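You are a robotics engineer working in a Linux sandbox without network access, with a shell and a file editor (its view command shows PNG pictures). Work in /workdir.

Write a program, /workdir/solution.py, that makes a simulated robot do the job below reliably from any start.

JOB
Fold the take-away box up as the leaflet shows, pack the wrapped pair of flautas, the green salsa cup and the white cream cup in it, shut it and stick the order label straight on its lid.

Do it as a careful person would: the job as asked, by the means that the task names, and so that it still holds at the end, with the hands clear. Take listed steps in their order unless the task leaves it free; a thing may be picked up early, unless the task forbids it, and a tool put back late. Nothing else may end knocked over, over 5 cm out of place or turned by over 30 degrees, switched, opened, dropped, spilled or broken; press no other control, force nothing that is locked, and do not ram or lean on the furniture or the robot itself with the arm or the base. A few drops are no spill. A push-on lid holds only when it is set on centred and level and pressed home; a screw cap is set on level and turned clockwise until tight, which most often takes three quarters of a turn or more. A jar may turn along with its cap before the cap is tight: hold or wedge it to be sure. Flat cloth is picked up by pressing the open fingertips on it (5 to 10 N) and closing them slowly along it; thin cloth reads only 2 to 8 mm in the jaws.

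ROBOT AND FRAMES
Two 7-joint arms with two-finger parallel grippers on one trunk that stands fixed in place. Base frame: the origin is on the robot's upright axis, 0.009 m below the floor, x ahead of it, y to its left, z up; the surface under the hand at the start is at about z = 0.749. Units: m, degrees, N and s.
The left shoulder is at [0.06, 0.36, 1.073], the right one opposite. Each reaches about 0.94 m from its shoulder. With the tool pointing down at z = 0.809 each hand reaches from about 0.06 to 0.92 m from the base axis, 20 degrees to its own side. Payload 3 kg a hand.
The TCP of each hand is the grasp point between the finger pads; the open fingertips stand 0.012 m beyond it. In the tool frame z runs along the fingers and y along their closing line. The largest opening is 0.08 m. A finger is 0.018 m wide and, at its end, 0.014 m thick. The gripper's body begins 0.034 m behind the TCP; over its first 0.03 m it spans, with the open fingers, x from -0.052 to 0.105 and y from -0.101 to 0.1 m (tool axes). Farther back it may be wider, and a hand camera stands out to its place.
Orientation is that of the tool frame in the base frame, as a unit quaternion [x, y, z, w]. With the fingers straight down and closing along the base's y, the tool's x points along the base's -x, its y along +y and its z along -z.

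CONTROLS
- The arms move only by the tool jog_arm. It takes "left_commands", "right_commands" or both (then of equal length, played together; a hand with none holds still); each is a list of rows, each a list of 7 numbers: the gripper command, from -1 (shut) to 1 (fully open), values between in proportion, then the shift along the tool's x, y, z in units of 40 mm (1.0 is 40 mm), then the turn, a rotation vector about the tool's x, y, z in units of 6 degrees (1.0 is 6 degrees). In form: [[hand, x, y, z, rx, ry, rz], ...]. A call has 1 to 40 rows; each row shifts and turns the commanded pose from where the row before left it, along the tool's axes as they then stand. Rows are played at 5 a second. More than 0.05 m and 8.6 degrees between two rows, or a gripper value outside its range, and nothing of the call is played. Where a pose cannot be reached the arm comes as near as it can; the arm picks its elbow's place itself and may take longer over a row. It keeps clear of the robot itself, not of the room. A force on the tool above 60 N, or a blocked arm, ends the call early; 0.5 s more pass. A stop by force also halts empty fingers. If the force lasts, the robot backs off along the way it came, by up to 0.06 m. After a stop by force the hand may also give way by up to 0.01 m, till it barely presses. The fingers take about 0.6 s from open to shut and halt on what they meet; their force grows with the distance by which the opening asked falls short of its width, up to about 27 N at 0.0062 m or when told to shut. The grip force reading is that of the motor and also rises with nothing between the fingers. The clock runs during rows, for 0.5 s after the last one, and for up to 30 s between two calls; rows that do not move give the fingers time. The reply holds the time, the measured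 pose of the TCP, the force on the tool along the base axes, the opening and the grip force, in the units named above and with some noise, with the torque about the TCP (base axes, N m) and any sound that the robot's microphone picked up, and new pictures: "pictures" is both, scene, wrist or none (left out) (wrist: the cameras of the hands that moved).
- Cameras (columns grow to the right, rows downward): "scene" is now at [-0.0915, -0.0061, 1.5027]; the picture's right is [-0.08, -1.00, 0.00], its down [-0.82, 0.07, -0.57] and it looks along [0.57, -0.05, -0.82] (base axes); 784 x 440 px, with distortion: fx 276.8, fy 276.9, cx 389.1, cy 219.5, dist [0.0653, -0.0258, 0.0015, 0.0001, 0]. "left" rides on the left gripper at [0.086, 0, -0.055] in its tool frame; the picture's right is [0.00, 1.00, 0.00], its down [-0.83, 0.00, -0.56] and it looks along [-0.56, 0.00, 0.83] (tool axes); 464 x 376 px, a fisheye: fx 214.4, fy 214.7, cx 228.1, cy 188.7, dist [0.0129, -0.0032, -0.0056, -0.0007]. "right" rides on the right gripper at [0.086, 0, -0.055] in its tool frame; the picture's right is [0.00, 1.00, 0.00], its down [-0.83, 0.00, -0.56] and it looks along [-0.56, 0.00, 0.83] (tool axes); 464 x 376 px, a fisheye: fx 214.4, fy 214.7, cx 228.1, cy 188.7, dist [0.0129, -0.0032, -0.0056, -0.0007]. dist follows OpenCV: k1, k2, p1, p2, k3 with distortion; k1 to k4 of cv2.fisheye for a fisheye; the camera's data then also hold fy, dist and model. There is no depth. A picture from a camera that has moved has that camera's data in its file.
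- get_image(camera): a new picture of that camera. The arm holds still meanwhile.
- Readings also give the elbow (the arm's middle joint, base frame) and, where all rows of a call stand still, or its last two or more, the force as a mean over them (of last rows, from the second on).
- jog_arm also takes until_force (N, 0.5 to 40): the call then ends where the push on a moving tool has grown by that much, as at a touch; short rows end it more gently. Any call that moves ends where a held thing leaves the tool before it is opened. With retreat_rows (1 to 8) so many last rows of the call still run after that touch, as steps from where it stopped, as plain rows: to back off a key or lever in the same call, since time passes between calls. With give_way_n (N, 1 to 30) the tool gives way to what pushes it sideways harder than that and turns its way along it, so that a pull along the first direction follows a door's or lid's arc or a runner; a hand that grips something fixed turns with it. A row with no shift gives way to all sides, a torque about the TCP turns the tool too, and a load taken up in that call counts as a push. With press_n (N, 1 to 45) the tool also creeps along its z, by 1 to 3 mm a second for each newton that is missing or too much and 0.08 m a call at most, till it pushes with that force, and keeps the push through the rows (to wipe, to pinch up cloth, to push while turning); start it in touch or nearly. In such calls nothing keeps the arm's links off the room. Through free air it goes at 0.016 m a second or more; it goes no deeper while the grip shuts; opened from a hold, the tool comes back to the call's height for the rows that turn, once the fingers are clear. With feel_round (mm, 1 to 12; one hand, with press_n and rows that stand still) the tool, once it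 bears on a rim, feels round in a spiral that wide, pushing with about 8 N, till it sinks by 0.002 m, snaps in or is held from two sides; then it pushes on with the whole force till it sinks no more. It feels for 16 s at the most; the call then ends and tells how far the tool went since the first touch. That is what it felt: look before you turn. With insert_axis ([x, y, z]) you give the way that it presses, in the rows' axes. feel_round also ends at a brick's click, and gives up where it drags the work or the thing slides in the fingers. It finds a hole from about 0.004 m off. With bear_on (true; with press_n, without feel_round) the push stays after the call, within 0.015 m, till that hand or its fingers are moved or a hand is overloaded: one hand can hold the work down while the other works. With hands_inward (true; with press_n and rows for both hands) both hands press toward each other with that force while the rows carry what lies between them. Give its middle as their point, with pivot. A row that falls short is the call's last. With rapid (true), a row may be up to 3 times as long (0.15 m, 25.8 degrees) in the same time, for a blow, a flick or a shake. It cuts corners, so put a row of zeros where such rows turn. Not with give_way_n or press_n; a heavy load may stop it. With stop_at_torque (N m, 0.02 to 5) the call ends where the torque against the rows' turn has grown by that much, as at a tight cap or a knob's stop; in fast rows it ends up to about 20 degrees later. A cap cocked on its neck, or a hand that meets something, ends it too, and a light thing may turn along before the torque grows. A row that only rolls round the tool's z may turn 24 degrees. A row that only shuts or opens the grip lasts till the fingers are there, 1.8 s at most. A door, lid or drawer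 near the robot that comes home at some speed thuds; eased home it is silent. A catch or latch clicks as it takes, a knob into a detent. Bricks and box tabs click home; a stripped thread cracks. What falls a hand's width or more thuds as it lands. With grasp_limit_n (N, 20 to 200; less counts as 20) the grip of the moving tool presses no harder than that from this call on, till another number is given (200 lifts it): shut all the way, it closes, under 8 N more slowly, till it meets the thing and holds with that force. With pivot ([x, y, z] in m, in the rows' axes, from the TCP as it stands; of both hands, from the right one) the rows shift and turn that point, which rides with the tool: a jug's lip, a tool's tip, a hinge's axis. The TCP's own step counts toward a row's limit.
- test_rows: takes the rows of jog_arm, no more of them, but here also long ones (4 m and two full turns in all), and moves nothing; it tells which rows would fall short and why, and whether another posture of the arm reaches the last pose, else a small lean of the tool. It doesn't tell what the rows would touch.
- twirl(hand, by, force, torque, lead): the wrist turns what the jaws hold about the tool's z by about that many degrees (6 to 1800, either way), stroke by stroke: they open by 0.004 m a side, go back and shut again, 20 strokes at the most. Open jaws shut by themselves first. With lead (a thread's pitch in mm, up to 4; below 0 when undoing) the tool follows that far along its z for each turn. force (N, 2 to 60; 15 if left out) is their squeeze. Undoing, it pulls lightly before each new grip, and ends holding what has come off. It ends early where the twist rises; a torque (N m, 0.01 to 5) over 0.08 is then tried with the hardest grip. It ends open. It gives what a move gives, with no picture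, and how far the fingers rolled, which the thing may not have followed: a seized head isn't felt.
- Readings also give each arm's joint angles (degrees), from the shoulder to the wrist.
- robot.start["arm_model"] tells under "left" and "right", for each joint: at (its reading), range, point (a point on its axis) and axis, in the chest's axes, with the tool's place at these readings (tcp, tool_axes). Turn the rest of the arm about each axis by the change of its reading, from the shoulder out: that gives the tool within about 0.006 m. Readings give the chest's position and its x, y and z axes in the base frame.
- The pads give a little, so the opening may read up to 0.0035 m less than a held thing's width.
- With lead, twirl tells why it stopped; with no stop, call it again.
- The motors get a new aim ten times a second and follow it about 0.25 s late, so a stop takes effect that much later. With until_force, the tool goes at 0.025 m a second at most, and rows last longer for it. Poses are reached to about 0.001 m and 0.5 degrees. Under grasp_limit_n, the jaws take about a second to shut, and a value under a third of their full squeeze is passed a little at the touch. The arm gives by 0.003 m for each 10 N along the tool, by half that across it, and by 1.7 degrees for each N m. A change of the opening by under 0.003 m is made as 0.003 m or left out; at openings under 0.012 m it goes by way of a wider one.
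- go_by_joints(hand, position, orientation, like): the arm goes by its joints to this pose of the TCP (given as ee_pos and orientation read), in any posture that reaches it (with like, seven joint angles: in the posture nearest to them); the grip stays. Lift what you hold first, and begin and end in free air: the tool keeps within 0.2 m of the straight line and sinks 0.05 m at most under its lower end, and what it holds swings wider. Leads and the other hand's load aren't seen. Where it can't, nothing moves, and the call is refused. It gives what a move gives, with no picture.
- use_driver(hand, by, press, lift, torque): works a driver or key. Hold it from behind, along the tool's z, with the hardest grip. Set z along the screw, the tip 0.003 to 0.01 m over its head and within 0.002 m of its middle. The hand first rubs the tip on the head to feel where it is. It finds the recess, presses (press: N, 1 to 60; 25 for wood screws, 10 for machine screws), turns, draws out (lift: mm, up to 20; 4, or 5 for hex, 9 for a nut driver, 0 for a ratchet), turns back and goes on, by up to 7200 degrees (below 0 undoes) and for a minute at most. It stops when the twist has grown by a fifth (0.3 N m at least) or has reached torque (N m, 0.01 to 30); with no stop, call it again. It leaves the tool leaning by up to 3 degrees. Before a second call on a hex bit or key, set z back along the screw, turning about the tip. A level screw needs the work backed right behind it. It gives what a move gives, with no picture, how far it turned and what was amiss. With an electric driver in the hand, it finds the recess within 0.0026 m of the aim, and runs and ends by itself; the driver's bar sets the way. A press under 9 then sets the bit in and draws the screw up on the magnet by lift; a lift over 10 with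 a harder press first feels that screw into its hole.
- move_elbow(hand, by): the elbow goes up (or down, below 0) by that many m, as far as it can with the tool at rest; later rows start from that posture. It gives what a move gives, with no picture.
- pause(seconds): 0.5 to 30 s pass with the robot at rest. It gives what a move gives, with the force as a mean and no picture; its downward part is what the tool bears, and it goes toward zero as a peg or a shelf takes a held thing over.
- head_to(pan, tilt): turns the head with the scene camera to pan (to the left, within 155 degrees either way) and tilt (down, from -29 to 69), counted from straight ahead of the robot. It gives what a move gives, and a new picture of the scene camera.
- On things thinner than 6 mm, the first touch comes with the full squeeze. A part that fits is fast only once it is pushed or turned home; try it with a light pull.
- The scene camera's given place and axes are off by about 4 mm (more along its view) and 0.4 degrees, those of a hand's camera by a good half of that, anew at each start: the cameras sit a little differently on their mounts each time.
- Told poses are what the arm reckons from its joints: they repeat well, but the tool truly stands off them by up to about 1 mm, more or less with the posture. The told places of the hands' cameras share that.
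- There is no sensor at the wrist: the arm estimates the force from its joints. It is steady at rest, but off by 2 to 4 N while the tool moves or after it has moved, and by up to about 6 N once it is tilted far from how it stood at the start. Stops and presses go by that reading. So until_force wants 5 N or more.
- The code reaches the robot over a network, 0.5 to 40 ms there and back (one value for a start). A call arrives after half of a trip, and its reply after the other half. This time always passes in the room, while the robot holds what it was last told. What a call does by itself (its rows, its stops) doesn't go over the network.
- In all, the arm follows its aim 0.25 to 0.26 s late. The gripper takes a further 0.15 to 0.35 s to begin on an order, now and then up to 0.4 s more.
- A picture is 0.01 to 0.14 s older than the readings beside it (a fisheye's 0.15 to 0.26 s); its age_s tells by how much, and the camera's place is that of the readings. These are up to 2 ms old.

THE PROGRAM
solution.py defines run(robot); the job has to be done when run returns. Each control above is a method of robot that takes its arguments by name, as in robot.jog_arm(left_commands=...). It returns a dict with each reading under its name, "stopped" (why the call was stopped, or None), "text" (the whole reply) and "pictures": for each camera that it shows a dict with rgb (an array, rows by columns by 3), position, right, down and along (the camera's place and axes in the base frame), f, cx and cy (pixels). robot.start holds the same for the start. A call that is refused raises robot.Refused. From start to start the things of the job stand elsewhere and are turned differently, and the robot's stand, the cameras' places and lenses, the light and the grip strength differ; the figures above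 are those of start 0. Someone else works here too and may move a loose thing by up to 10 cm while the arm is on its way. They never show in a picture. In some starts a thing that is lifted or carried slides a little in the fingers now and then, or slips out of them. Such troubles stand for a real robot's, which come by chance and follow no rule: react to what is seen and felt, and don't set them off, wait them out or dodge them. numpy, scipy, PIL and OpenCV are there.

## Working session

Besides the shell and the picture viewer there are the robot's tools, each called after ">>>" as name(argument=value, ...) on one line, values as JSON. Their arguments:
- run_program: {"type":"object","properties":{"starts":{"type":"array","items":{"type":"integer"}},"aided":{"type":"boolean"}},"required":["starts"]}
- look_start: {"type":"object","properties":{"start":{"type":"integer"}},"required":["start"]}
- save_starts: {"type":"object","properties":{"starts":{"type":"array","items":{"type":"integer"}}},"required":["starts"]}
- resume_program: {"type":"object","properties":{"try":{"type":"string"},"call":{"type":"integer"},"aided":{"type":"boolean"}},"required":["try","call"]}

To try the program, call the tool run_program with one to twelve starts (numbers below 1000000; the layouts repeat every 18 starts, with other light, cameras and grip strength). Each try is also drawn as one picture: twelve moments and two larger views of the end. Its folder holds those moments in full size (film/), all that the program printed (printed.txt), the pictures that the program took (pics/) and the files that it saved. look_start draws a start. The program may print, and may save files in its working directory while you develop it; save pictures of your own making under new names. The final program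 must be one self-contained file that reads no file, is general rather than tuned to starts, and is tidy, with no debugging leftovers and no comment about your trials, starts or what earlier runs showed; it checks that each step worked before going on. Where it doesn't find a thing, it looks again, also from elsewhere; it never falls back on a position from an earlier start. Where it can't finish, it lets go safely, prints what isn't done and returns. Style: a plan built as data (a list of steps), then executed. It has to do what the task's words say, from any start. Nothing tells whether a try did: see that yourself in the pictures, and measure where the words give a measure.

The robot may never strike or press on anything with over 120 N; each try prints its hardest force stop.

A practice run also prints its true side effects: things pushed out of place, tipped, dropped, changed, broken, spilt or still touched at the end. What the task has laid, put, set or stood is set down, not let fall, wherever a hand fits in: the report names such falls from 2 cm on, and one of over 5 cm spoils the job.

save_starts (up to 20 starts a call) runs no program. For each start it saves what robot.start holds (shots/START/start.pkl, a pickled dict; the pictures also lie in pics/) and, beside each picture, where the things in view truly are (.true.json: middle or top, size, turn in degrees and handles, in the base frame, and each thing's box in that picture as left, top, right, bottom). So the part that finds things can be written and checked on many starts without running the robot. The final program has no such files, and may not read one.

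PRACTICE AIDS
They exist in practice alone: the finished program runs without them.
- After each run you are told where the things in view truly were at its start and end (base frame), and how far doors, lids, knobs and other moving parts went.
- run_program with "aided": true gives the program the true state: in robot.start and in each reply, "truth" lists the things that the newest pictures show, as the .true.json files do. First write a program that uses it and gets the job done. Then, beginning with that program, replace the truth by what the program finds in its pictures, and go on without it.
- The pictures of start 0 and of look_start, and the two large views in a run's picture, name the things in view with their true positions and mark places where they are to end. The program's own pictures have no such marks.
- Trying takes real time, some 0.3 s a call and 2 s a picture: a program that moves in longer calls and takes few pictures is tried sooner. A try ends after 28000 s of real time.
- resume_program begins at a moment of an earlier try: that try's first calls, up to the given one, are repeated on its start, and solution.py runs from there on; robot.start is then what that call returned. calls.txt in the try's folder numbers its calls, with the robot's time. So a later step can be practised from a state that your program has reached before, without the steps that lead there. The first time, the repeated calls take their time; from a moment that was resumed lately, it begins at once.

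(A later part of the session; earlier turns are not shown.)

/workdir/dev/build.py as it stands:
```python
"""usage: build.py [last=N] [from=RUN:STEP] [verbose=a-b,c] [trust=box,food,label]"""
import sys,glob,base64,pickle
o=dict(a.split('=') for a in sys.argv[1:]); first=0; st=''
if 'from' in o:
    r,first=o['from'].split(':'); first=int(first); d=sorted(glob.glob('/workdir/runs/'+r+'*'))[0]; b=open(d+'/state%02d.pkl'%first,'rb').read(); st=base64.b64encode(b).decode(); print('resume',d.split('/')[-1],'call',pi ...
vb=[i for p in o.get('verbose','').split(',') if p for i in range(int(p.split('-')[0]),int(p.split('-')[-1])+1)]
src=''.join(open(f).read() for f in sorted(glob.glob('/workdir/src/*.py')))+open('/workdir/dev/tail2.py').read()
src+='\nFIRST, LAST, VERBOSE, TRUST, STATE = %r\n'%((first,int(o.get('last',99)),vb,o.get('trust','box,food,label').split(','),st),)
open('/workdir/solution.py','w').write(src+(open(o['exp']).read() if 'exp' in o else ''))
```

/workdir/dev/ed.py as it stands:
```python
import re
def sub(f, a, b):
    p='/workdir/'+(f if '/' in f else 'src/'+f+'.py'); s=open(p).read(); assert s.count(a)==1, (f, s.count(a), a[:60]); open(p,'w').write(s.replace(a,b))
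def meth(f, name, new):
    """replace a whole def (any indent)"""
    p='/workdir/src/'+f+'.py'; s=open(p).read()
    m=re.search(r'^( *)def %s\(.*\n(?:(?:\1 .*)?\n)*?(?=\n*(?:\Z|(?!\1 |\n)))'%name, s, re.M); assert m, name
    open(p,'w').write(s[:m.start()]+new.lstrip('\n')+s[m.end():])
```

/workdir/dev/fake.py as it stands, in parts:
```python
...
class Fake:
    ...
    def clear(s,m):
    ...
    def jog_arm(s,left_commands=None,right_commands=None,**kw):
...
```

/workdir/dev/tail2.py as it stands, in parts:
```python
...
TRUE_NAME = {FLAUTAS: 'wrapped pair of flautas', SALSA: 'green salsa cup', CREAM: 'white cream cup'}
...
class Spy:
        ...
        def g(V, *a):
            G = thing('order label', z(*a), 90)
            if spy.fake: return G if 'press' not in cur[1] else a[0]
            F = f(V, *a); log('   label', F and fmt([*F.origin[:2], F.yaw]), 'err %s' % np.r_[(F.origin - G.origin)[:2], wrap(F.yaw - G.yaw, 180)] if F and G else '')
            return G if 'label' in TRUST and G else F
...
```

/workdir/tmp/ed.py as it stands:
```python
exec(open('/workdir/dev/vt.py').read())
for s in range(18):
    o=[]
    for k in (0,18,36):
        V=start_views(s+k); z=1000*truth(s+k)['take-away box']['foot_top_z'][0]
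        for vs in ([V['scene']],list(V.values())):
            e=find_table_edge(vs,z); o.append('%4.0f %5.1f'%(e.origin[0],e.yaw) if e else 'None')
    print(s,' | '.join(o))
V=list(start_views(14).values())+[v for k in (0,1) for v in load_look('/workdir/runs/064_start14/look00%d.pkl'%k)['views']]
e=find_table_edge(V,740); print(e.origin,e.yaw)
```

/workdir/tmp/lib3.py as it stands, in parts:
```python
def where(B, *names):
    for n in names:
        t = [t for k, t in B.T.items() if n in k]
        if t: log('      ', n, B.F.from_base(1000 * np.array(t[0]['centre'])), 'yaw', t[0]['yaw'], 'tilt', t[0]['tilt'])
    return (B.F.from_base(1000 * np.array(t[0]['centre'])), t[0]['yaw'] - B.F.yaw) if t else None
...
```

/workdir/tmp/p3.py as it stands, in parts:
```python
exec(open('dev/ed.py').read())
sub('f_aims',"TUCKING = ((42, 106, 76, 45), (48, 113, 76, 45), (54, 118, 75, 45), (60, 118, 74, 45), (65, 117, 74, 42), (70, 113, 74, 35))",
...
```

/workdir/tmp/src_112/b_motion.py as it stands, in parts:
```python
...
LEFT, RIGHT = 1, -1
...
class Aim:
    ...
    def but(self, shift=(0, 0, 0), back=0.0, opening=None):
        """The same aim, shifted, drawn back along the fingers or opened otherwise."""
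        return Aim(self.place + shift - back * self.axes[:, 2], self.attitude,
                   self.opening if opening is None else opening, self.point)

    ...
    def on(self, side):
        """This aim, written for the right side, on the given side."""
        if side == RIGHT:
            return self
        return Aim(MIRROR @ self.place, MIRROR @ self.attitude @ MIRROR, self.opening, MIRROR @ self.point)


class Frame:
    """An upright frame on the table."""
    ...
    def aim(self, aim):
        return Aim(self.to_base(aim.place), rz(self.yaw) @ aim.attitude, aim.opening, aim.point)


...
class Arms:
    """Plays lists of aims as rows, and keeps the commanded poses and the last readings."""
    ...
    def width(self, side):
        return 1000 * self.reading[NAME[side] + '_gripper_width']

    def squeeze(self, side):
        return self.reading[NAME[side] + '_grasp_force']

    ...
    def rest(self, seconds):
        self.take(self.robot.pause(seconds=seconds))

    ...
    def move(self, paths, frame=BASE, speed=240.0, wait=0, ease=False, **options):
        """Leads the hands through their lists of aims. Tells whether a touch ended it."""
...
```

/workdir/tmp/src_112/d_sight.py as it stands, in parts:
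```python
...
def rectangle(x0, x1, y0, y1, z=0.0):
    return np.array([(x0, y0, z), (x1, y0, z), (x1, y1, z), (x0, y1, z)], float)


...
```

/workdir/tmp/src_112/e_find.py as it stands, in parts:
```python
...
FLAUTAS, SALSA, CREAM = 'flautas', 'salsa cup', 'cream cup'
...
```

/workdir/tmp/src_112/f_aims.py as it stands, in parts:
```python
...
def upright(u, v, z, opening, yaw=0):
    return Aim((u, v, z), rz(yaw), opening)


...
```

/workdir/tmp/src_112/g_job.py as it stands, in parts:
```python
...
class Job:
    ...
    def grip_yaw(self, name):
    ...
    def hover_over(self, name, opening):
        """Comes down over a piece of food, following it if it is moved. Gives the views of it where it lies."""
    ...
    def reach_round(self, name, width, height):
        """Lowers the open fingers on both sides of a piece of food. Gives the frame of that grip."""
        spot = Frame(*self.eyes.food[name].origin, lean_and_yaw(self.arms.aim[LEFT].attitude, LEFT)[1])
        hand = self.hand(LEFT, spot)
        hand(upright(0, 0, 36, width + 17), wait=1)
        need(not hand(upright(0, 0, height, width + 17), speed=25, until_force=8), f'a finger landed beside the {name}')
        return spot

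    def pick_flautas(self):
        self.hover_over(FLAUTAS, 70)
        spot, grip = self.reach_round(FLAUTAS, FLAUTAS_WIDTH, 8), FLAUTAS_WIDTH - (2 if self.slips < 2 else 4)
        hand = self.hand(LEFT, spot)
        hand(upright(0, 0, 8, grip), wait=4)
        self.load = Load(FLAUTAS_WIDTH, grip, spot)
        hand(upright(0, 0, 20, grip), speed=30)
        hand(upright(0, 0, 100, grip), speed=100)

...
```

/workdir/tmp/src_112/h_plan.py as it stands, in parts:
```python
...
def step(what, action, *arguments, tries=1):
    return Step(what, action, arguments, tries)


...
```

```bash
cd /workdir && python - <<'E'
import numpy as np
for s,ds in (('113_start3',(1,)),('113_start31',(1,2)),('113_start26',(1,3)),('113_start57',(1,2,3,4))):
    a=np.loadtxt(f'runs/{s}/g.txt')
    D,pre,o,n,sl,t0,w0,g0,L0,c0,t1,w1,g1,L1,c1,t2,w2,g2,L2,c2=a.T
    for d in ds:
        print(s,'D-',d)
        m=np.where(D-o==d)[0]
        m=sorted(m,key=lambda i:(pre[i]-o[i],sl[i]))
        print('|'.join('s%d(%.1f) %.1f/%.0f%s'%(pre[i]-o[i],w0[i]-pre[i],w1[i]-o[i],g1[i],'L'*int(L1[i]))+('>%.1f/%.0f'%(w2[i]-o[i],g2[i]) if abs(g2[i]-g1[i])>2 else '') for i in m[:60]))
E
```

```text
113_start3 D- 1
s3(0.1) -2.8/15>0.6/0|s3(-0.1) 0.2/1|s3(0.2) -0.7/4|s3(-0.1) 0.2/1|s4(0.4) -0.7/3|s5(0.3) -2.5/16|s5(0.0) 0.4/1|s5(0.0) 0.4/0|s5(0.1) 0.4/0>-0.5/19|s5(0.3) -2.5/15|s6(-0.5) 0.2/1|s6(0.3) -2.5/15|s7(-0.1) 0.2/1|s7(-0.1) 0.2/1|s7(0.2) -0.7/4|s7(-0.1) 0.2/0|s14(-1.1) 0.4/1|s14(-0.7) -2.5/15L|s19(-0.2) 0.2/1
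113_start31 D- 1
s3(0.4) 0.1/1|s3(-0.4) 0.1/1|s3(0.0) 0.1/1|s3(-0.4) 0.1/2|s4(0.1) 0.1/1|s5(-0.6) 0.1/2|s5(0.2) 0.1/0|s5(-0.2) 0.1/1|s5(0.2) 0.1/1|s5(-0.2) 0.1/1|s6(0.6) -0.2/3|s6(0.6) -0.2/3|s7(-0.4) 0.1/3|s7(0.3) -0.2/2|s7(0.0) 0.1/1|s7(-0.4) 0.1/2|s14(-0.9) 0.1/1|s14(-0.9) 0.1/1|s19(0.6) -0.2/2
113_start31 D- 2
s3(-0.1) 0.8/4|s3(-0.4) 0.4/4|s3(-0.1) 0.8/5|s3(0.3) -0.3/10L|s3(-0.1) 0.8/4|s3(-0.4) 0.4/5|s3(0.3) -0.3/11L|s3(0.3) -0.3/11L|s3(-0.1) 0.8/5|s3(0.3) -0.3/11L|s3(-0.1) 0.8/4|s3(-0.4) 0.4/5|s3(-0.1) 0.8/4|s3(0.3) -0.3/11L|s3(0.3) -2.1/45L|s4(-0.4) 0.4/4|s4(0.0) 0.8/4|s4(0.0) 0.8/4|s4(0.0) -0.3/11L|s4(0.4) -2.1/45L|s4(0.4) -0.3/11L|s4(-0.4) 0.4/5|s4(0.4) -2.1/45L|s5(0.4) 0.0/10L|s6(-0.2) 0.8/5|s6(-0.2) 0.8/4|s6(0.2) -0.3/11L|s6(-0.2) 0.8/4|s6(-0.2) 0.8/4|s6(0.2) -0.3/10L|s6(-0.2) 0.4/4|s6(0.2) -0.3/10L|s6(-0.2) 0.8/4|s6(0.5) -2.1/45L|s6(-0.2) 0.8/4|s7(0.2) -0.3/11L|s7(0.2) -0.3/11L|s10(-0.2) 0.4/5|s10(0.1) -0.3/11L|s10(-0.2) 0.8/4|s10(-0.2) 0.4/5|s10(0.1) 0.0/10L|s10(0.1) -0.3/12L|s10(-0.2) 0.4/5|s10(0.1) -0.3/11L|s14(0.1) -0.3/11L|s14(-0.3) 0.4/5|s14(0.1) -0.3/11L|s14(-0.3) 0.8/5|s14(0.1) -0.3/11L|s14(0.4) 0.0/10|s14(0.1) -0.3/11L|s14(0.1) -0.3/10L|s14(-0.3) 0.4/5|s14(-0.3) 0.8/4|s19(-0.2) 0.4/5|s19(-0.2) 0.8/4
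113_start26 D- 1
s3(-0.2) 0.0/1|s3(0.4) 0.3/0|s3(0.4) 0.3/0|s3(0.4) 0.3/0|s4(0.3) 0.3/0|s5(0.2) 0.3/1|s5(0.2) 0.3/0|s5(0.5) 0.3/0|s5(0.2) 0.3/1|s5(-0.4) 0.0/2|s6(0.2) 0.3/1|s6(0.5) 0.3/0|s7(0.4) 0.3/0|s7(0.4) 0.3/0|s7(0.4) 0.3/0|s7(0.1) 0.3/0|s14(-0.7) 0.3/0|s14(-1.3) 0.0/1|s19(0.5) 0.3/0
113_start26 D- 3
s3(0.2) 0.1/10|s3(0.2) 0.1/10L|s3(0.2) -2.4/45L|s3(0.2) -2.4/46L|s3(0.2) -2.7/46L|s3(0.5) 0.1/10|s3(0.2) 0.1/9|s3(0.2) 0.1/11L|s3(0.2) -2.4/46L|s3(-0.1) 0.1/10L|s3(0.5) 0.1/10L|s4(0.5) 0.1/10|s4(0.5) 0.1/4L|s4(0.5) -2.4/46L|s4(0.5) -2.4/45L|s4(0.5) 0.4/9|s4(-0.2) 1.0/6|s4(0.5) -2.4/48L|s4(-0.2) 0.7/7|s5(-0.2) 1.0/6|s5(0.4) 0.1/10|s5(-0.5) 1.0/8|s5(-0.2) 1.0/7|s5(0.1) 0.4/11|s5(0.1) -2.4/46L|s6(0.0) 0.7/6|s6(0.3) 0.4/9|s6(0.0) 0.4/12|s6(0.3) 0.1/10|s6(0.3) -2.7/45L|s6(0.0) 0.4/12|s7(0.2) 0.1/10L|s7(0.2) 0.1/10|s7(0.2) -2.4/46L|s7(-0.4) 0.7/7|s7(0.5) 0.1/9|s7(-0.4) 0.7/8|s7(0.2) -2.4/46L|s10(0.3) -2.4/46L|s10(0.0) 1.0/6|s10(0.3) -2.4/46L|s10(0.3) -2.4/47L|s10(0.3) 0.1/10|s10(0.3) 0.1/10|s10(0.3) -2.4/46L|s14(1.3) 0.1/10|s14(1.3) 0.4/10|s14(1.0) 0.4/11|s14(1.0) 0.7/6|s14(1.3) 0.1/10|s14(1.3) 0.1/10|s14(1.3) 0.4/8|s19(0.3) 0.4/9|s19(0.3) 0.1/10|s19(0.3) 0.1/10|s19(0.6) 0.1/9|s19(0.0) 1.0/6|s19(0.3) 0.1/10|s19(0.6) -2.7/47L|s19(0.6) -2.7/47L
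113_start57 D- 1
s5(0.0) -0.1/0
113_start57 D- 2
s3(0.0) 0.1/0|s4(0.1) 0.1/0|s10(0.0) 0.1/0|s19(0.0) 0.1/0
113_start57 D- 3
s4(0.0) -7.9/10L>0.0/0|s5(0.1) 0.0/0|s5(0.1) 0.0/0|s6(-0.1) 0.0/7L|s6(0.1) 0.0/0|s14(0.9) 0.0/0
113_start57 D- 4
s5(0.0) 0.0/0|s19(0.1) -6.7/17L>0.2/0
```

```bash
cd /workdir && python - <<'E'
import numpy as np,collections
for s,full in (('113_start3',13),('113_start31',19),('113_start26',19)):
    a=np.loadtxt(f'runs/{s}/g.txt')
    D,pre,o,n,sl,t0,w0,g0,L0,c0,t1,w1,g1,L1,c1,t2,w2,g2,L2,c2=a.T
    ok=(np.abs(pre-D-12)>2.5)|(pre==D+12)
    B=np.maximum(g1,g2)>full
    u=np.unique(np.r_[w0,w1,w2]); print(s,'readings',u[:40])
    for d in (1,2,3,4):
        out=[]
        for r in sorted(set(np.round(w0-pre,1)[ok])):
            m=ok&(D-o==d)&(np.round(w0-pre,1)==r)
            if m.any(): out.append('%.1f: %d/%d'%(r,B[m].sum(),m.sum())+(' (%.1f,%.0f)'%(np.mean((w2-o)[m&~B]),np.mean(g2[m&~B])) if (m&~B).any() else ''))
        print(' D-%d'%d,' | '.join(out))
    print(' seq',' '.join('%d:%.1f>%d:%.1f'%(pre[i],w0[i]-pre[i],o[i],w2[i]-o[i]) for i in range(24)))
E
```

```text
113_start3 readings [45.8 46.  46.2 46.4 46.5 46.9 47.1 47.3 47.5 47.7 47.9 48.1 48.3 48.5
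 48.6 48.8 49.  49.2 49.4 49.6 49.8 50.  50.2 50.3 50.5 50.7 50.9 51.1
 51.3 51.5 51.7 51.9 52.1 52.2 52.4 52.6 52.8 53.  53.2 53.4]
 D-1 -0.5: 0/1 (0.2,1) | -0.2: 0/1 (0.2,1) | -0.1: 0/5 (0.2,1) | 0.0: 0/2 (0.3,1) | 0.1: 2/2 | 0.2: 0/2 (-0.7,3) | 0.3: 3/3 | 0.4: 0/1 (-0.7,4)
 D-2 -0.5: 0/1 (0.6,2) | -0.4: 0/2 (0.7,2) | -0.3: 0/4 (0.8,3) | -0.2: 0/3 (0.9,2) | -0.1: 0/11 (0.8,2) | 0.0: 0/5 (0.8,2) | 0.1: 12/14 (0.8,2) | 0.3: 11/11 | 0.4: 2/2 | 0.5: 4/4
 D-3 -0.6: 0/1 (1.1,6) | -0.5: 0/2 (1.3,4) | -0.4: 0/1 (1.3,4) | -0.3: 0/6 (1.4,4) | -0.2: 0/8 (1.2,4) | -0.1: 0/5 (1.5,3) | 0.0: 0/5 (1.3,4) | 0.1: 0/2 (1.4,4) | 0.2: 0/6 (1.2,4) | 0.3: 0/8 (1.2,4) | 0.4: 0/7 (1.1,4) | 0.5: 0/2 (1.4,4)
 D-4 -2.1: 1/1 | -0.4: 0/1 (1.7,5) | -0.1: 0/3 (1.8,5) | 0.0: 0/1 (1.7,5) | 0.1: 0/2 (1.9,6) | 0.2: 0/6 (1.8,6) | 0.3: 0/2 (1.8,5) | 0.4: 0/5 (1.7,6) | 0.5: 0/1 (1.9,5)
 seq 53:0.0>47:1.3 65:0.4>46:1.7 51:-0.3>48:0.6 52:-0.3>47:1.5 52:-0.5>47:1.5 53:-0.6>47:1.1 51:0.1>47:1.3 61:1.3>47:1.5 54:0.3>49:-2.5 52:0.4>48:1.0 67:0.1>48:1.0 51:0.1>46:1.9 58:-0.2>48:1.0 51:-0.1>48:1.0 50:0.2>47:1.5 54:0.5>48:-1.6 62:0.3>48:-1.6 55:0.3>49:-2.5 58:0.5>48:-1.6 54:0.3>47:1.5 63:-0.7>49:-2.5 52:0.4>47:1.3 54:0.3>47:1.3 62:0.3>48:-1.6
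113_start31 readings [47.9 48.2 48.6 49.  49.3 49.7 50.  50.4 50.8 51.1 51.5 51.8 52.2 52.6
 52.9 53.3 53.6 54.  54.4 54.7 55.1 55.4 55.8 56.2 56.5 57.2 57.6 58.
 58.3 58.7 59.  59.8 60.1 60.8 63.7 64.1 64.4 66.6 67.  67.7]
 D-1 -0.6: 0/1 (0.1,2) | -0.4: 0/4 (0.1,2) | -0.2: 0/2 (0.1,1) | 0.0: 0/2 (0.1,1) | 0.1: 0/1 (0.1,0) | 0.2: 0/2 (0.1,0) | 0.3: 0/1 (-0.2,3) | 0.4: 0/1 (0.1,1) | 0.6: 0/3 (-0.2,2)
 D-2 -0.4: 0/5 (0.4,5) | -0.3: 0/4 (0.6,5) | -0.2: 0/13 (0.6,4) | -0.1: 0/6 (0.8,4) | 0.0: 0/3 (0.4,6) | 0.1: 0/9 (-0.3,11) | 0.2: 0/5 (-0.3,11) | 0.3: 1/6 (-0.3,11) | 0.4: 2/5 (-0.1,10) | 0.5: 1/1
 D-3 -0.6: 0/1 (1.0,8) | -0.5: 0/2 (1.0,9) | -0.4: 1/4 (1.0,8) | -0.3: 0/8 (1.0,8) | -0.2: 1/8 (1.0,8) | -0.1: 0/3 (1.0,8) | 0.0: 4/9 (0.9,9) | 0.1: 3/4 (1.0,7) | 0.2: 0/4 (0.8,10) | 0.3: 3/3 | 0.4: 3/4 (1.0,9) | 0.5: 1/1 | 0.6: 1/2 (0.7,11)
 D-4 -0.4: 0/4 (1.7,14) | -0.3: 0/1 (1.7,16) | -0.2: 0/4 (1.6,15) | -0.1: 0/3 (1.7,16) | 0.0: 0/3 (1.6,14) | 0.1: 0/5 (1.6,14) | 0.3: 0/1 (1.3,16) | 0.4: 0/1 (1.7,14)
 seq 55:0.1>49:-1.1 67:0.0>48:1.7 53:-0.4>50:0.4 54:0.4>49:-1.1 54:-0.4>49:1.0 55:0.1>49:1.0 53:0.3>49:1.0 63:1.1>49:-1.1 56:-0.2>51:0.1 54:0.0>50:-0.3 69:-0.2>50:0.4 53:-0.4>48:1.7 60:-0.2>50:0.4 53:-0.4>50:0.4 52:0.6>49:-1.1 56:-0.2>50:0.8 64:-0.3>50:0.4 57:0.6>51:-0.2 60:-0.2>50:0.8 56:-0.6>49:1.0 65:-0.9>51:0.1 54:0.4>49:1.0 56:0.2>49:1.0 64:0.1>50:-0.3
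113_start26 readings [53.3 53.6 53.9 54.9 55.2 55.8 56.1 56.4 56.7 57.  57.3 57.7 58.  58.3
 58.9 59.2 59.5 59.8 60.1 60.5 60.8 61.1 61.4 62.  62.3 62.6 63.2 63.5
 64.2 64.5 65.1 65.4 66.  66.3 67.3 67.6 68.2 70.4 70.7 71. ]
 D-1 -0.4: 0/1 (0.0,2) | -0.2: 0/1 (0.0,1) | 0.1: 0/1 (0.3,1) | 0.2: 0/4 (0.3,0) | 0.3: 0/1 (0.3,0) | 0.4: 0/6 (0.3,0) | 0.5: 0/3 (0.3,0)
 D-2 -0.6: 1/3 (-0.6,9) | -0.5: 0/5 (0.1,6) | -0.4: 0/3 (-0.2,8) | -0.2: 0/2 (0.3,4) | 0.0: 0/2 (-0.2,6) | 0.1: 0/10 (-0.5,9) | 0.2: 0/8 (-0.6,9) | 0.3: 1/13 (-0.6,9) | 0.4: 1/4 (-0.6,9) | 0.5: 0/6 (-0.6,9) | 0.6: 0/1 (-0.6,9)
 D-3 -0.5: 0/1 (1.0,8) | -0.4: 0/2 (0.7,8) | -0.2: 0/4 (0.9,7) | -0.1: 0/1 (0.1,11) | 0.0: 0/5 (0.8,8) | 0.1: 1/2 (0.4,11) | 0.2: 6/12 (0.1,10) | 0.3: 5/13 (0.2,10) | 0.4: 0/1 (0.1,10) | 0.5: 3/9 (0.2,9) | 0.6: 2/3 (0.1,9)
 D-4 -0.5: 0/2 (1.1,11) | -0.2: 0/1 (1.4,12) | -0.1: 0/1 (1.4,9) | 0.0: 1/2 (1.1,12) | 0.1: 2/3 (1.1,12) | 0.3: 1/5 (1.2,10) | 0.4: 2/4 (0.9,14) | 0.5: 2/3 (0.8,12) | 0.6: 0/1 (0.8,12)
 seq 62:0.0>56:0.4 74:0.4>55:1.1 60:0.1>57:-0.3 61:-0.5>56:1.0 61:-0.2>56:1.0 62:0.0>56:0.4 60:0.5>56:0.1 70:1.0>56:0.4 63:-0.4>58:0.0 61:-0.2>57:0.3 76:-0.4>57:-0.3 60:-0.2>55:1.4 67:0.3>57:0.7 60:-0.5>57:0.3 59:0.2>56:-2.7 63:0.5>57:-0.6 71:-0.6>57:-0.3 64:0.5>58:0.3 67:0.3>57:-0.6 63:-0.4>56:0.7 72:-1.3>58:0.0 61:0.1>56:0.4 63:0.2>56:-2.7 71:0.3>57:-0.3
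```

```bash
cd /workdir && cat > tmp/e114.py <<'E'
import time, random
def curve(job):
    A,E,R=job.arms,job.eyes,job.robot
    rnd=random.Random(6); out=open('g.txt','w')
    def o(w,n=1): return R.jog_arm(left_commands=[[w/40-1,0,0,0,0,0,0]]*n)
    W=lambda r:1000*r['left_gripper_width']
    def rd(r): return '%.2f %.1f %d'%(W(r),r['left_grasp_force'],'left the tool' in r['text'])
    name=SALSA
    E.box.origin[2]=1000*R.all[TRUE_NAME[FLAUTAS]]['foot_top_z'][0]-8
    job.hover_over(name,80)
    t=R.all[TRUE_NAME[name]]; D=round(1000*t['size'][1]); spot=Frame(*E.food[name].origin[:2],1000*t['foot_top_z'][0],job.grip_yaw(name))
    go=lambda z,w,**k: Arms.move(A,{LEFT:[upright(0,0,z,w)]},spot,**k)
    go(15,D+14,speed=60)
    for done in range(130):
        w=W(o(D+16)); ws=[w]+[W(o(w-4*i)) for i in (1,2,3)]
        order=D-rnd.uniform(1.3,3.2)
        r1=o(order,3); r2=o(order,3)
        print(D,'%.3f'%order,*['%.2f'%x for x in ws],rd(r1),rd(r2),file=out,flush=True)
    o(76); go(80,76)
PLAN=[PLAN[0],step('curve',curve)]
E
python dev/build.py trust=food exp=tmp/e114.py
```

```text
(no output)
```

>>> run_program(starts=[3,26,31], aided=true)

```text
start 3: the program ran to its end; ended at 946 s after 804 calls; force stops 0; side effects: none; picture: runs/114_start3/film.png
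truly, at the start (base frame, m): take-away box middle [0.405, -0.004, 0.738], turned -112.0 degrees; wrapped pair of flautas middle [0.313, 0.335, 0.758], turned 85.0 degrees; take-away box inside top [0.408, -0.006, 0.74], turned -112.0 degrees; green salsa cup middle [0.408, 0.286, 0.757], turned 85.0 degrees; white cream cup middle [0.415, 0.367, 0.757], turned 85.0 degrees; order label middle [0.51, -0.446, 0.812], turned -47.0 degrees; take-away box tuck flap middle [0.657, -0.106, 0.738], turned to -0.0 degrees (shut 90.0, open 0.0); take-away box left inner wall middle [0.479, 0.181, 0.738], turned to 0.0 degrees (shut 90.0, open 0.0); take-away box left wall top middle [0.466, 0.149, 0.738], turned to 0.0 degrees (shut 90.0, open 0.0); pink prep board middle [0.37, 0.33, 0.741], turned 85.0 degrees; take-away box lid middle [0.576, -0.073, 0.738], turned to -0.0 degrees (shut 90.0, open 0.0); take-away box right lid wing middle [0.535, -0.176, 0.738], turned to 0.0 degrees (shut 90.0, open 0.0); take-away box left outer wall middle [0.453, 0.117, 0.738], turned to 0.0 degrees (shut 90.0, open 0.0); take-away box left front ear middle [0.365, 0.144, 0.738], turned to -0.0 degrees (shut 90.0, open 0.0); take-away box left back ear middle [0.535, 0.075, 0.738], turned to 0.0 degrees (shut 90.0, open 0.0); striped tortilla cloth middle [0.578, 0.501, 0.755], its own corners [[0.688, 0.477, 0.741], [0.628, 0.551, 0.743], [0.534, 0.468, 0.744], [0.616, 0.501, 0.759]], 19% lying open
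truly, at the end (base frame, m): take-away box middle [0.405, -0.004, 0.738], turned -112.0 degrees; wrapped pair of flautas middle [0.313, 0.335, 0.758], turned 85.0 degrees; take-away box inside top [0.408, -0.006, 0.74], turned -112.0 degrees; green salsa cup middle [0.407, 0.286, 0.757], turned 85.0 degrees; white cream cup middle [0.415, 0.367, 0.757], turned 85.0 degrees; order label middle [0.51, -0.446, 0.812], turned -47.0 degrees; pink prep board middle [0.37, 0.33, 0.741], turned 85.0 degrees; take-away box left inner wall middle [0.479, 0.181, 0.738], turned to 0.0 degrees (shut 90.0, open 0.0); take-away box left front ear middle [0.365, 0.144, 0.738], turned to -0.0 degrees (shut 90.0, open 0.0); take-away box left wall top middle [0.466, 0.149, 0.738], turned to 0.0 degrees (shut 90.0, open 0.0); take-away box right back ear middle [0.444, -0.152, 0.738], turned to 0.0 degrees (shut 90.0, open 0.0); take-away box right lid wing middle [0.535, -0.176, 0.738], turned to 0.0 degrees (shut 90.0, open 0.0); take-away box left outer wall middle [0.453, 0.117, 0.738], turned to 0.0 degrees (shut 90.0, open 0.0); take-away box right outer wall middle [0.356, -0.125, 0.738], turned to 0.0 degrees (shut 90.0, open 0.0); take-away box back wall middle [0.491, -0.039, 0.738], turned to -0.0 degrees (shut 90.0, open 0.0); take-away box right wall top middle [0.343, -0.157, 0.738], turned to 0.0 degrees (shut 90.0, open 0.0)
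truly, parts that move: take-away box tuck flap turns from 90 (shut) to 0 (open) degrees: -0 at the start, -0 to -0 on the way, -0 at the end; take-away box left inner wall turns from 90 (shut) to 0 (open) degrees: 0 at the start, 0 to 0 on the way, 0 at the end; take-away box left wall top turns from 90 (shut) to 0 (open) degrees: 0 at the start, 0 to 0 on the way, 0 at the end; take-away box lid turns from 90 (shut) to 0 (open) degrees: -0 at the start, -0 to -0 on the way, -0 at the end; take-away box right lid wing turns from 90 (shut) to 0 (open) degrees: 0 at the start, 0 to 0 on the way, 0 at the end; take-away box left outer wall turns from 90 (shut) to 0 (open) degrees: 0 at the start, 0 to 0 on the way, 0 at the end; take-away box left front ear turns from 90 (shut) to 0 (open) degrees: -0 at the start, -0 to -0 on the way, -0 at the end; take-away box left back ear turns from 90 (shut) to 0 (open) degrees: 0 at the start, 0 to 0 on the way, 0 at the end

start 26: the program ran to its end; ended at 944 s after 804 calls; force stops 0; side effects: none; picture: runs/114_start26/film.png
truly, at the start (base frame, m): take-away box middle [0.448, -0.156, 0.75], turned -39.0 degrees; wrapped pair of flautas middle [0.579, 0.287, 0.77], turned -91.0 degrees; take-away box inside top [0.45, -0.153, 0.752], turned -39.0 degrees; green salsa cup middle [0.479, 0.327, 0.769], turned -91.0 degrees; white cream cup middle [0.479, 0.25, 0.769], turned -91.0 degrees; order label middle [0.404, -0.467, 0.824], turned -87.0 degrees; take-away box right back ear middle [0.601, -0.161, 0.75], turned to 0.0 degrees (shut 90.0, open 0.0); take-away box right wall top middle [0.577, -0.259, 0.75], turned to 0.0 degrees (shut 90.0, open 0.0); take-away box right outer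 wall middle [0.55, -0.238, 0.75], turned to 0.0 degrees (shut 90.0, open 0.0); take-away box right inner wall middle [0.604, -0.281, 0.75], turned to 0.0 degrees (shut 90.0, open 0.0); take-away box right lid wing middle [0.65, -0.08, 0.75], turned to 0.0 degrees (shut 90.0, open 0.0); take-away box right front ear middle [0.486, -0.304, 0.75], turned to -0.0 degrees (shut 90.0, open 0.0); take-away box back wall middle [0.506, -0.084, 0.75], turned to -0.0 degrees (shut 90.0, open 0.0); take-away box lid middle [0.563, -0.012, 0.75], turned to 0.0 degrees (shut 90.0, open 0.0); take-away box front wall middle [0.39, -0.229, 0.75], turned to 0.0 degrees (shut 90.0, open 0.0); box leaflet middle [0.877, -0.166, 0.882], turned -100.0 degrees
truly, at the end (base frame, m): take-away box middle [0.448, -0.156, 0.75], turned -39.0 degrees; wrapped pair of flautas middle [0.58, 0.287, 0.77], turned -91.0 degrees; take-away box inside top [0.45, -0.153, 0.752], turned -39.0 degrees; green salsa cup middle [0.479, 0.326, 0.769], turned -92.0 degrees; white cream cup middle [0.479, 0.25, 0.769], turned -91.0 degrees; order label middle [0.404, -0.467, 0.824], turned -87.0 degrees; pink prep board middle [0.521, 0.288, 0.753], turned -91.0 degrees; take-away box right front ear middle [0.486, -0.304, 0.75], turned to -0.0 degrees (shut 90.0, open 0.0); take-away box right outer wall middle [0.55, -0.238, 0.75], turned to 0.0 degrees (shut 90.0, open 0.0); take-away box right wall top middle [0.577, -0.259, 0.75], turned to 0.0 degrees (shut 90.0, open 0.0); take-away box right inner wall middle [0.604, -0.281, 0.75], turned to 0.0 degrees (shut 90.0, open 0.0); take-away box front wall middle [0.39, -0.229, 0.75], turned to 0.0 degrees (shut 90.0, open 0.0); take-away box right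 back ear middle [0.601, -0.161, 0.75], turned to 0.0 degrees (shut 90.0, open 0.0); take-away box back wall middle [0.506, -0.084, 0.75], turned to -0.0 degrees (shut 90.0, open 0.0); label feeder middle [0.43, -0.466, 0.786], turned -87.0 degrees; striped tortilla cloth middle [0.722, 0.422, 0.767], its own corners [[0.824, 0.377, 0.753], [0.78, 0.461, 0.756], [0.671, 0.399, 0.757], [0.759, 0.415, 0.771]], 19% lying open
truly, parts that move: take-away box right back ear turns from 90 (shut) to 0 (open) degrees: 0 at the start, 0 to 0 on the way, 0 at the end; take-away box right wall top turns from 90 (shut) to 0 (open) degrees: 0 at the start, 0 to 0 on the way, 0 at the end; take-away box right outer wall turns from 90 (shut) to 0 (open) degrees: 0 at the start, 0 to 0 on the way, 0 at the end; take-away box right inner wall turns from 90 (shut) to 0 (open) degrees: 0 at the start, 0 to 0 on the way, 0 at the end; take-away box right lid wing turns from 90 (shut) to 0 (open) degrees: 0 at the start, 0 to 0 on the way, 0 at the end; take-away box right front ear turns from 90 (shut) to 0 (open) degrees: -0 at the start, -0 to -0 on the way, -0 at the end; take-away box back wall turns from 90 (shut) to 0 (open) degrees: -0 at the start, -0 to -0 on the way, -0 at the end; take-away box lid turns from 90 (shut) to 0 (open) degrees: 0 at the start, 0 to 0 on the way, 0 at the end

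start 31: the program ran to its end; ended at 932 s after 804 calls; force stops 0; side effects: none; picture: runs/114_start31/film.png
truly, at the start (base frame, m): take-away box middle [0.533, 0.114, 0.746], turned -134.0 degrees; wrapped pair of flautas middle [0.5, 0.517, 0.765], turned -22.0 degrees; take-away box inside top [0.536, 0.111, 0.748], turned -134.0 degrees; green salsa cup middle [0.428, 0.447, 0.765], turned -22.0 degrees; white cream cup middle [0.502, 0.417, 0.765], turned -22.0 degrees; order label middle [0.533, -0.37, 0.82], turned -63.0 degrees; take-away box right back ear middle [0.515, -0.038, 0.746], turned to 0.0 degrees (shut 90.0, open 0.0); take-away box right lid wing middle [0.591, -0.094, 0.746], turned to 0.0 degrees (shut 90.0, open 0.0); take-away box back wall middle [0.6, 0.05, 0.746], turned to -0.0 degrees (shut 90.0, open 0.0); take-away box right outer wall middle [0.443, 0.02, 0.746], turned to 0.0 degrees (shut 90.0, open 0.0); pink prep board middle [0.48, 0.468, 0.749], turned -22.0 degrees; take-away box lid middle [0.666, -0.013, 0.746], turned to 0.0 degrees (shut 90.0, open 0.0); take-away box right wall top middle [0.419, -0.006, 0.746], turned to 0.0 degrees (shut 90.0, open 0.0); take-away box right inner wall middle [0.396, -0.03, 0.746], turned to 0.0 degrees (shut 90.0, open 0.0); take-away box tuck flap middle [0.73, -0.074, 0.746], turned to -0.0 degrees (shut 90.0, open 0.0); take-away box right front ear middle [0.382, 0.088, 0.746], turned to -0.0 degrees (shut 90.0, open 0.0)
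truly, at the end (base frame, m): take-away box middle [0.533, 0.114, 0.746], turned -134.0 degrees; wrapped pair of flautas middle [0.5, 0.517, 0.765], turned -22.0 degrees; take-away box inside top [0.536, 0.111, 0.748], turned -134.0 degrees; green salsa cup middle [0.428, 0.446, 0.765], turned -24.0 degrees; white cream cup middle [0.502, 0.417, 0.765], turned -22.0 degrees; order label middle [0.533, -0.37, 0.82], turned -63.0 degrees; pink prep board middle [0.48, 0.468, 0.749], turned -22.0 degrees; take-away box right lid wing middle [0.591, -0.094, 0.746], turned to 0.0 degrees (shut 90.0, open 0.0); take-away box right back ear middle [0.515, -0.038, 0.746], turned to 0.0 degrees (shut 90.0, open 0.0); take-away box lid middle [0.666, -0.013, 0.746], turned to 0.0 degrees (shut 90.0, open 0.0); take-away box back wall middle [0.6, 0.05, 0.746], turned to -0.0 degrees (shut 90.0, open 0.0); take-away box tuck flap middle [0.73, -0.074, 0.746], turned to -0.0 degrees (shut 90.0, open 0.0); take-away box left front ear middle [0.551, 0.266, 0.746], turned to -0.0 degrees (shut 90.0, open 0.0); take-away box right outer wall middle [0.443, 0.02, 0.746], turned to 0.0 degrees (shut 90.0, open 0.0); take-away box right wall top middle [0.419, -0.006, 0.746], turned to 0.0 degrees (shut 90.0, open 0.0); take-away box left lid wing middle [0.743, 0.066, 0.746], turned to 0.0 degrees (shut 90.0, open 0.0)
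truly, parts that move: take-away box right back ear turns from 90 (shut) to 0 (open) degrees: 0 at the start, 0 to 0 on the way, 0 at the end; take-away box right lid wing turns from 90 (shut) to 0 (open) degrees: 0 at the start, 0 to 0 on the way, 0 at the end; take-away box back wall turns from 90 (shut) to 0 (open) degrees: -0 at the start, -0 to -0 on the way, -0 at the end; take-away box right outer wall turns from 90 (shut) to 0 (open) degrees: 0 at the start, 0 to 0 on the way, 0 at the end; take-away box lid turns from 90 (shut) to 0 (open) degrees: 0 at the start, 0 to 0 on the way, 0 at the end; take-away box right wall top turns from 90 (shut) to 0 (open) degrees: 0 at the start, 0 to 0 on the way, 0 at the end; take-away box right inner wall turns from 90 (shut) to 0 (open) degrees: 0 at the start, 0 to 0 on the way, 0 at the end; take-away box tuck flap turns from 90 (shut) to 0 (open) degrees: -0 at the start, -0 to -0 on the way, -0 at the end
```

```bash
cd /workdir && python -c "import matplotlib" ; python - <<'E'
import numpy as np, cv2
img=np.full((900,1200,3),255,np.uint8)
def fr(x): return (x+.5)%1-.5
for j,s in enumerate(('114_start3','114_start31','114_start26')):
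    a=np.loadtxt(f'runs/{s}/g.txt')
    D,o,wa,wb,wc,wd,w1,g1,L1,w2,g2,L2=a.T
    print(s,'steps',[(round(np.mean(x),2),round(np.std(x),2)) for x in (wa-D-16,wa-wb,wb-wc,wc-wd)])
    est=(wa-12+wb-8+wc-4+wd)/4
    G=np.maximum(g1,g2)
    for k,(x,y) in enumerate(((fr(wd-o),D-o),(fr(est-o),D-o),(fr(est),D-o))):
        cv2.rectangle(img,(k*400+20,j*300+10),(k*400+380,j*300+290),(0,0,0)); cv2.line(img,(k*400+200,j*300+10),(k*400+200,j*300+290),(200,200,200))
        for i in range(len(a)):
            p=(int(k*400+200+360*x[i]),int(j*300+10+280*(y[i]-1.2)/2.1))
            cv2.putText(img,'%.0f'%G[i],p,0,.4,(0,0,255) if G[i]>(12 if j==0 else 19) else (255,0,0) if L1[i] or w2[i]-o[i]<-.3 else (0,130,0),1)
cv2.imwrite('tmp/m.png',img)
E
```

```text
114_start3 steps [(np.float64(-0.02), np.float64(0.32)), (np.float64(3.98), np.float64(0.04)), (np.float64(3.97), np.float64(0.05)), (np.float64(4.0), np.float64(0.02))]
114_start31 steps [(np.float64(-0.05), np.float64(0.22)), (np.float64(3.95), np.float64(0.07)), (np.float64(4.01), np.float64(0.13)), (np.float64(4.01), np.float64(0.15))]
114_start26 steps [(np.float64(0.11), np.float64(0.3)), (np.float64(4.0), np.float64(0.01)), (np.float64(4.0), np.float64(0.03)), (np.float64(4.0), np.float64(0.14))]Traceback (most recent call last):
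  File "<string>", line 1, in <module>
    import matplotlib
ModuleNotFoundError: No module named 'matplotlib'
```

View /workdir/tmp/m.png

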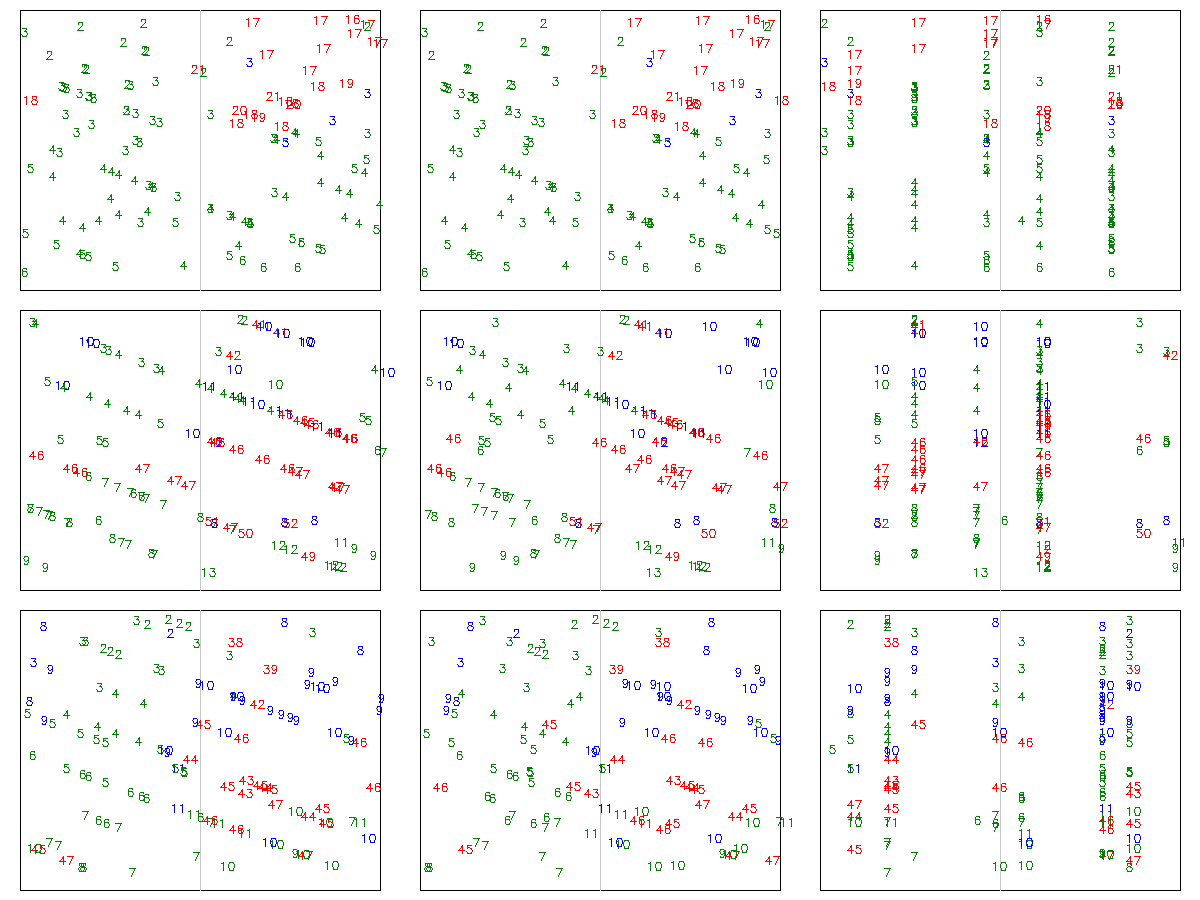

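```bash
cd /workdir && python - <<'E'
import numpy as np
def fr(x): return (x+.5)%1-.5
for j,s in enumerate(('114_start3','114_start31','114_start26')):
    a=np.loadtxt(f'runs/{s}/g.txt')
    D,o,wa,wb,wc,wd,w1,g1,L1,w2,g2,L2=a.T
    G=np.maximum(g1,g2); prev=np.r_[np.nan,w2[:-1]]
    est=(wa-12+wb-8+wc-4+wd)/4
    d=fr(est-prev); print(s,'est-prev mean %.2f sd %.2f'%(np.nanmean(d),np.nanstd(d)),'outliers',np.sum(np.abs(d)>.2))
    x=fr(prev-o); idx=np.argsort(x)
    B=G>(12 if j==0 else 19); X=(L1>0)|(w2-o<-.3)
    print(' '.join(('%.2f'%x[i] if k%10==0 else '')+('B' if B[i] else 'x' if X[i] else '.')+('!' if abs(d[i])>.2 else '') for k,i in enumerate(idx)))
    for i in np.where((B|X)&(np.abs(fr(est-o)+.25)<.1))[0]: print('  ',a[i-1,6:],a[i].tolist())
E
```

```text
114_start3 est-prev mean -0.00 sd 0.10 outliers 6
-0.50. . . . . . . . . . -0.39. . . . . . .! . . . -0.33. . . . . . . . . . -0.21. . .! . . . . . . . -0.12. . . . . . . . . .! -0.03. . . . B . . x B . 0.07B B . . . . . . . B 0.13. x .! . B . . B . . 0.18. B . B B . . . . . 0.25. B B B B . . B B B 0.31B .! B . . . . B . x 0.36. . . . . . . B . . 0.42. B! x . B . . . . .
114_start31 est-prev mean 0.04 sd 0.10 outliers 0
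-0.47. . B . . . . . B . -0.39. x . . . . B . . . -0.33. . . . . . . . . . -0.27. . . . . . . . . x -0.20x . B . . x . . . B -0.13. . x . . . . x . B -0.06x . . B . B . . . . 0.01x B . . B B . B B B 0.10B x . x B B B B B . 0.16x B x B x x B B B B 0.23x x B . x B B . B B 0.36x B x x . x B . . . 0.46. . . x x . . x x .
114_start26 est-prev mean 0.00 sd 0.10 outliers 5
-0.50.! x . x . . . . B . -0.44. . x! . . . . . . x -0.36. .! . . . x . . . . -0.22. . . . . . . . . . -0.17. . . . . . . . . . -0.12. x . . . . . . . B -0.03. x x B . x . B x x 0.04. B . . B x B B x . 0.11B . . x . . x B x B 0.18x x x x B x x B . B 0.23x B x B B B x . x B! 0.34B x x . x x x B . x 0.42B .! x x x . B . x .
   [53.9 47.1  1.  53.9 47.1  0. ] [59.0, 56.913, 74.7, 70.7, 66.7, 62.9, 53.9, 45.2, 1.0, 57.3, 4.7, 0.0]
   [57.3  3.8  0.  57.3  3.5  0. ] [59.0, 57.592, 75.3, 71.3, 67.3, 63.5, 57.7, 2.5, 1.0, 57.7, 2.3, 0.0]
```

```bash
cd /workdir && python - <<'E'
exec(open('dev/ed.py').read())
sub('g_job','''    def pick_flautas(self):
''','''    def close_softly(self, hand, aim):
        """Closes the left hand to about the aim's opening, without a hard squeeze. Gives the opening that was asked.

        The jaws go by whole millimetres from where they stand, and shut hard on a thing if their step ends short of
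        the opening asked. So their place is read closely first, and a little less than a whole step is asked for.
        """
        start, places = self.arms.width(LEFT), []
        for way in (3, 0, 4, 7, 2, 6):
            hand(aim.but(opening=start - way))
            places.append(self.arms.width(LEFT) + way)
        start = (min(places) + max(places)) / 2
        opening = start - round(start - aim.opening) + 0.3
        hand(aim.but(opening=opening), wait=4)
        return opening

    def pick_flautas(self):
''')
E
cat > tmp/e115.py <<'E'
import random
def curve(job):
    A,E,R=job.arms,job.eyes,job.robot
    rnd=random.Random(6); out=open('g.txt','w')
    E.box.origin[2]=1000*R.all[TRUE_NAME[FLAUTAS]]['foot_top_z'][0]-8
    job.hover_over(FLAUTAS,70); spot=job.reach_round(FLAUTAS,50,8)
    ws=[]
    def hand(a,**k): Arms.move(A,{LEFT:[a.on(LEFT)]},spot,**k); ws.append(A.width(LEFT))
    miss=0
    for k in range(40):
        ws.clear(); hand(upright(0,0,8,67))
        o=job.close_softly(hand,upright(0,0,8,48 if k<25 else 47.5)); a=(A.width(LEFT),A.squeeze(LEFT)); A.rest(1)
        print('%.2f'%o,'%.1f/%.1f'%a,'%.1f/%.1f'%(A.width(LEFT),A.squeeze(LEFT)),*['%.1f'%w for w in ws[:7]],file=out,flush=True)
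        miss=miss+1 if A.squeeze(LEFT)<.6 else 0
        if miss>2: break
    hand(upright(0,0,8,70))
PLAN=[PLAN[0],step('curve',curve)]
E
python dev/build.py trust=food exp=tmp/e115.py
```

```text
(no output)
```

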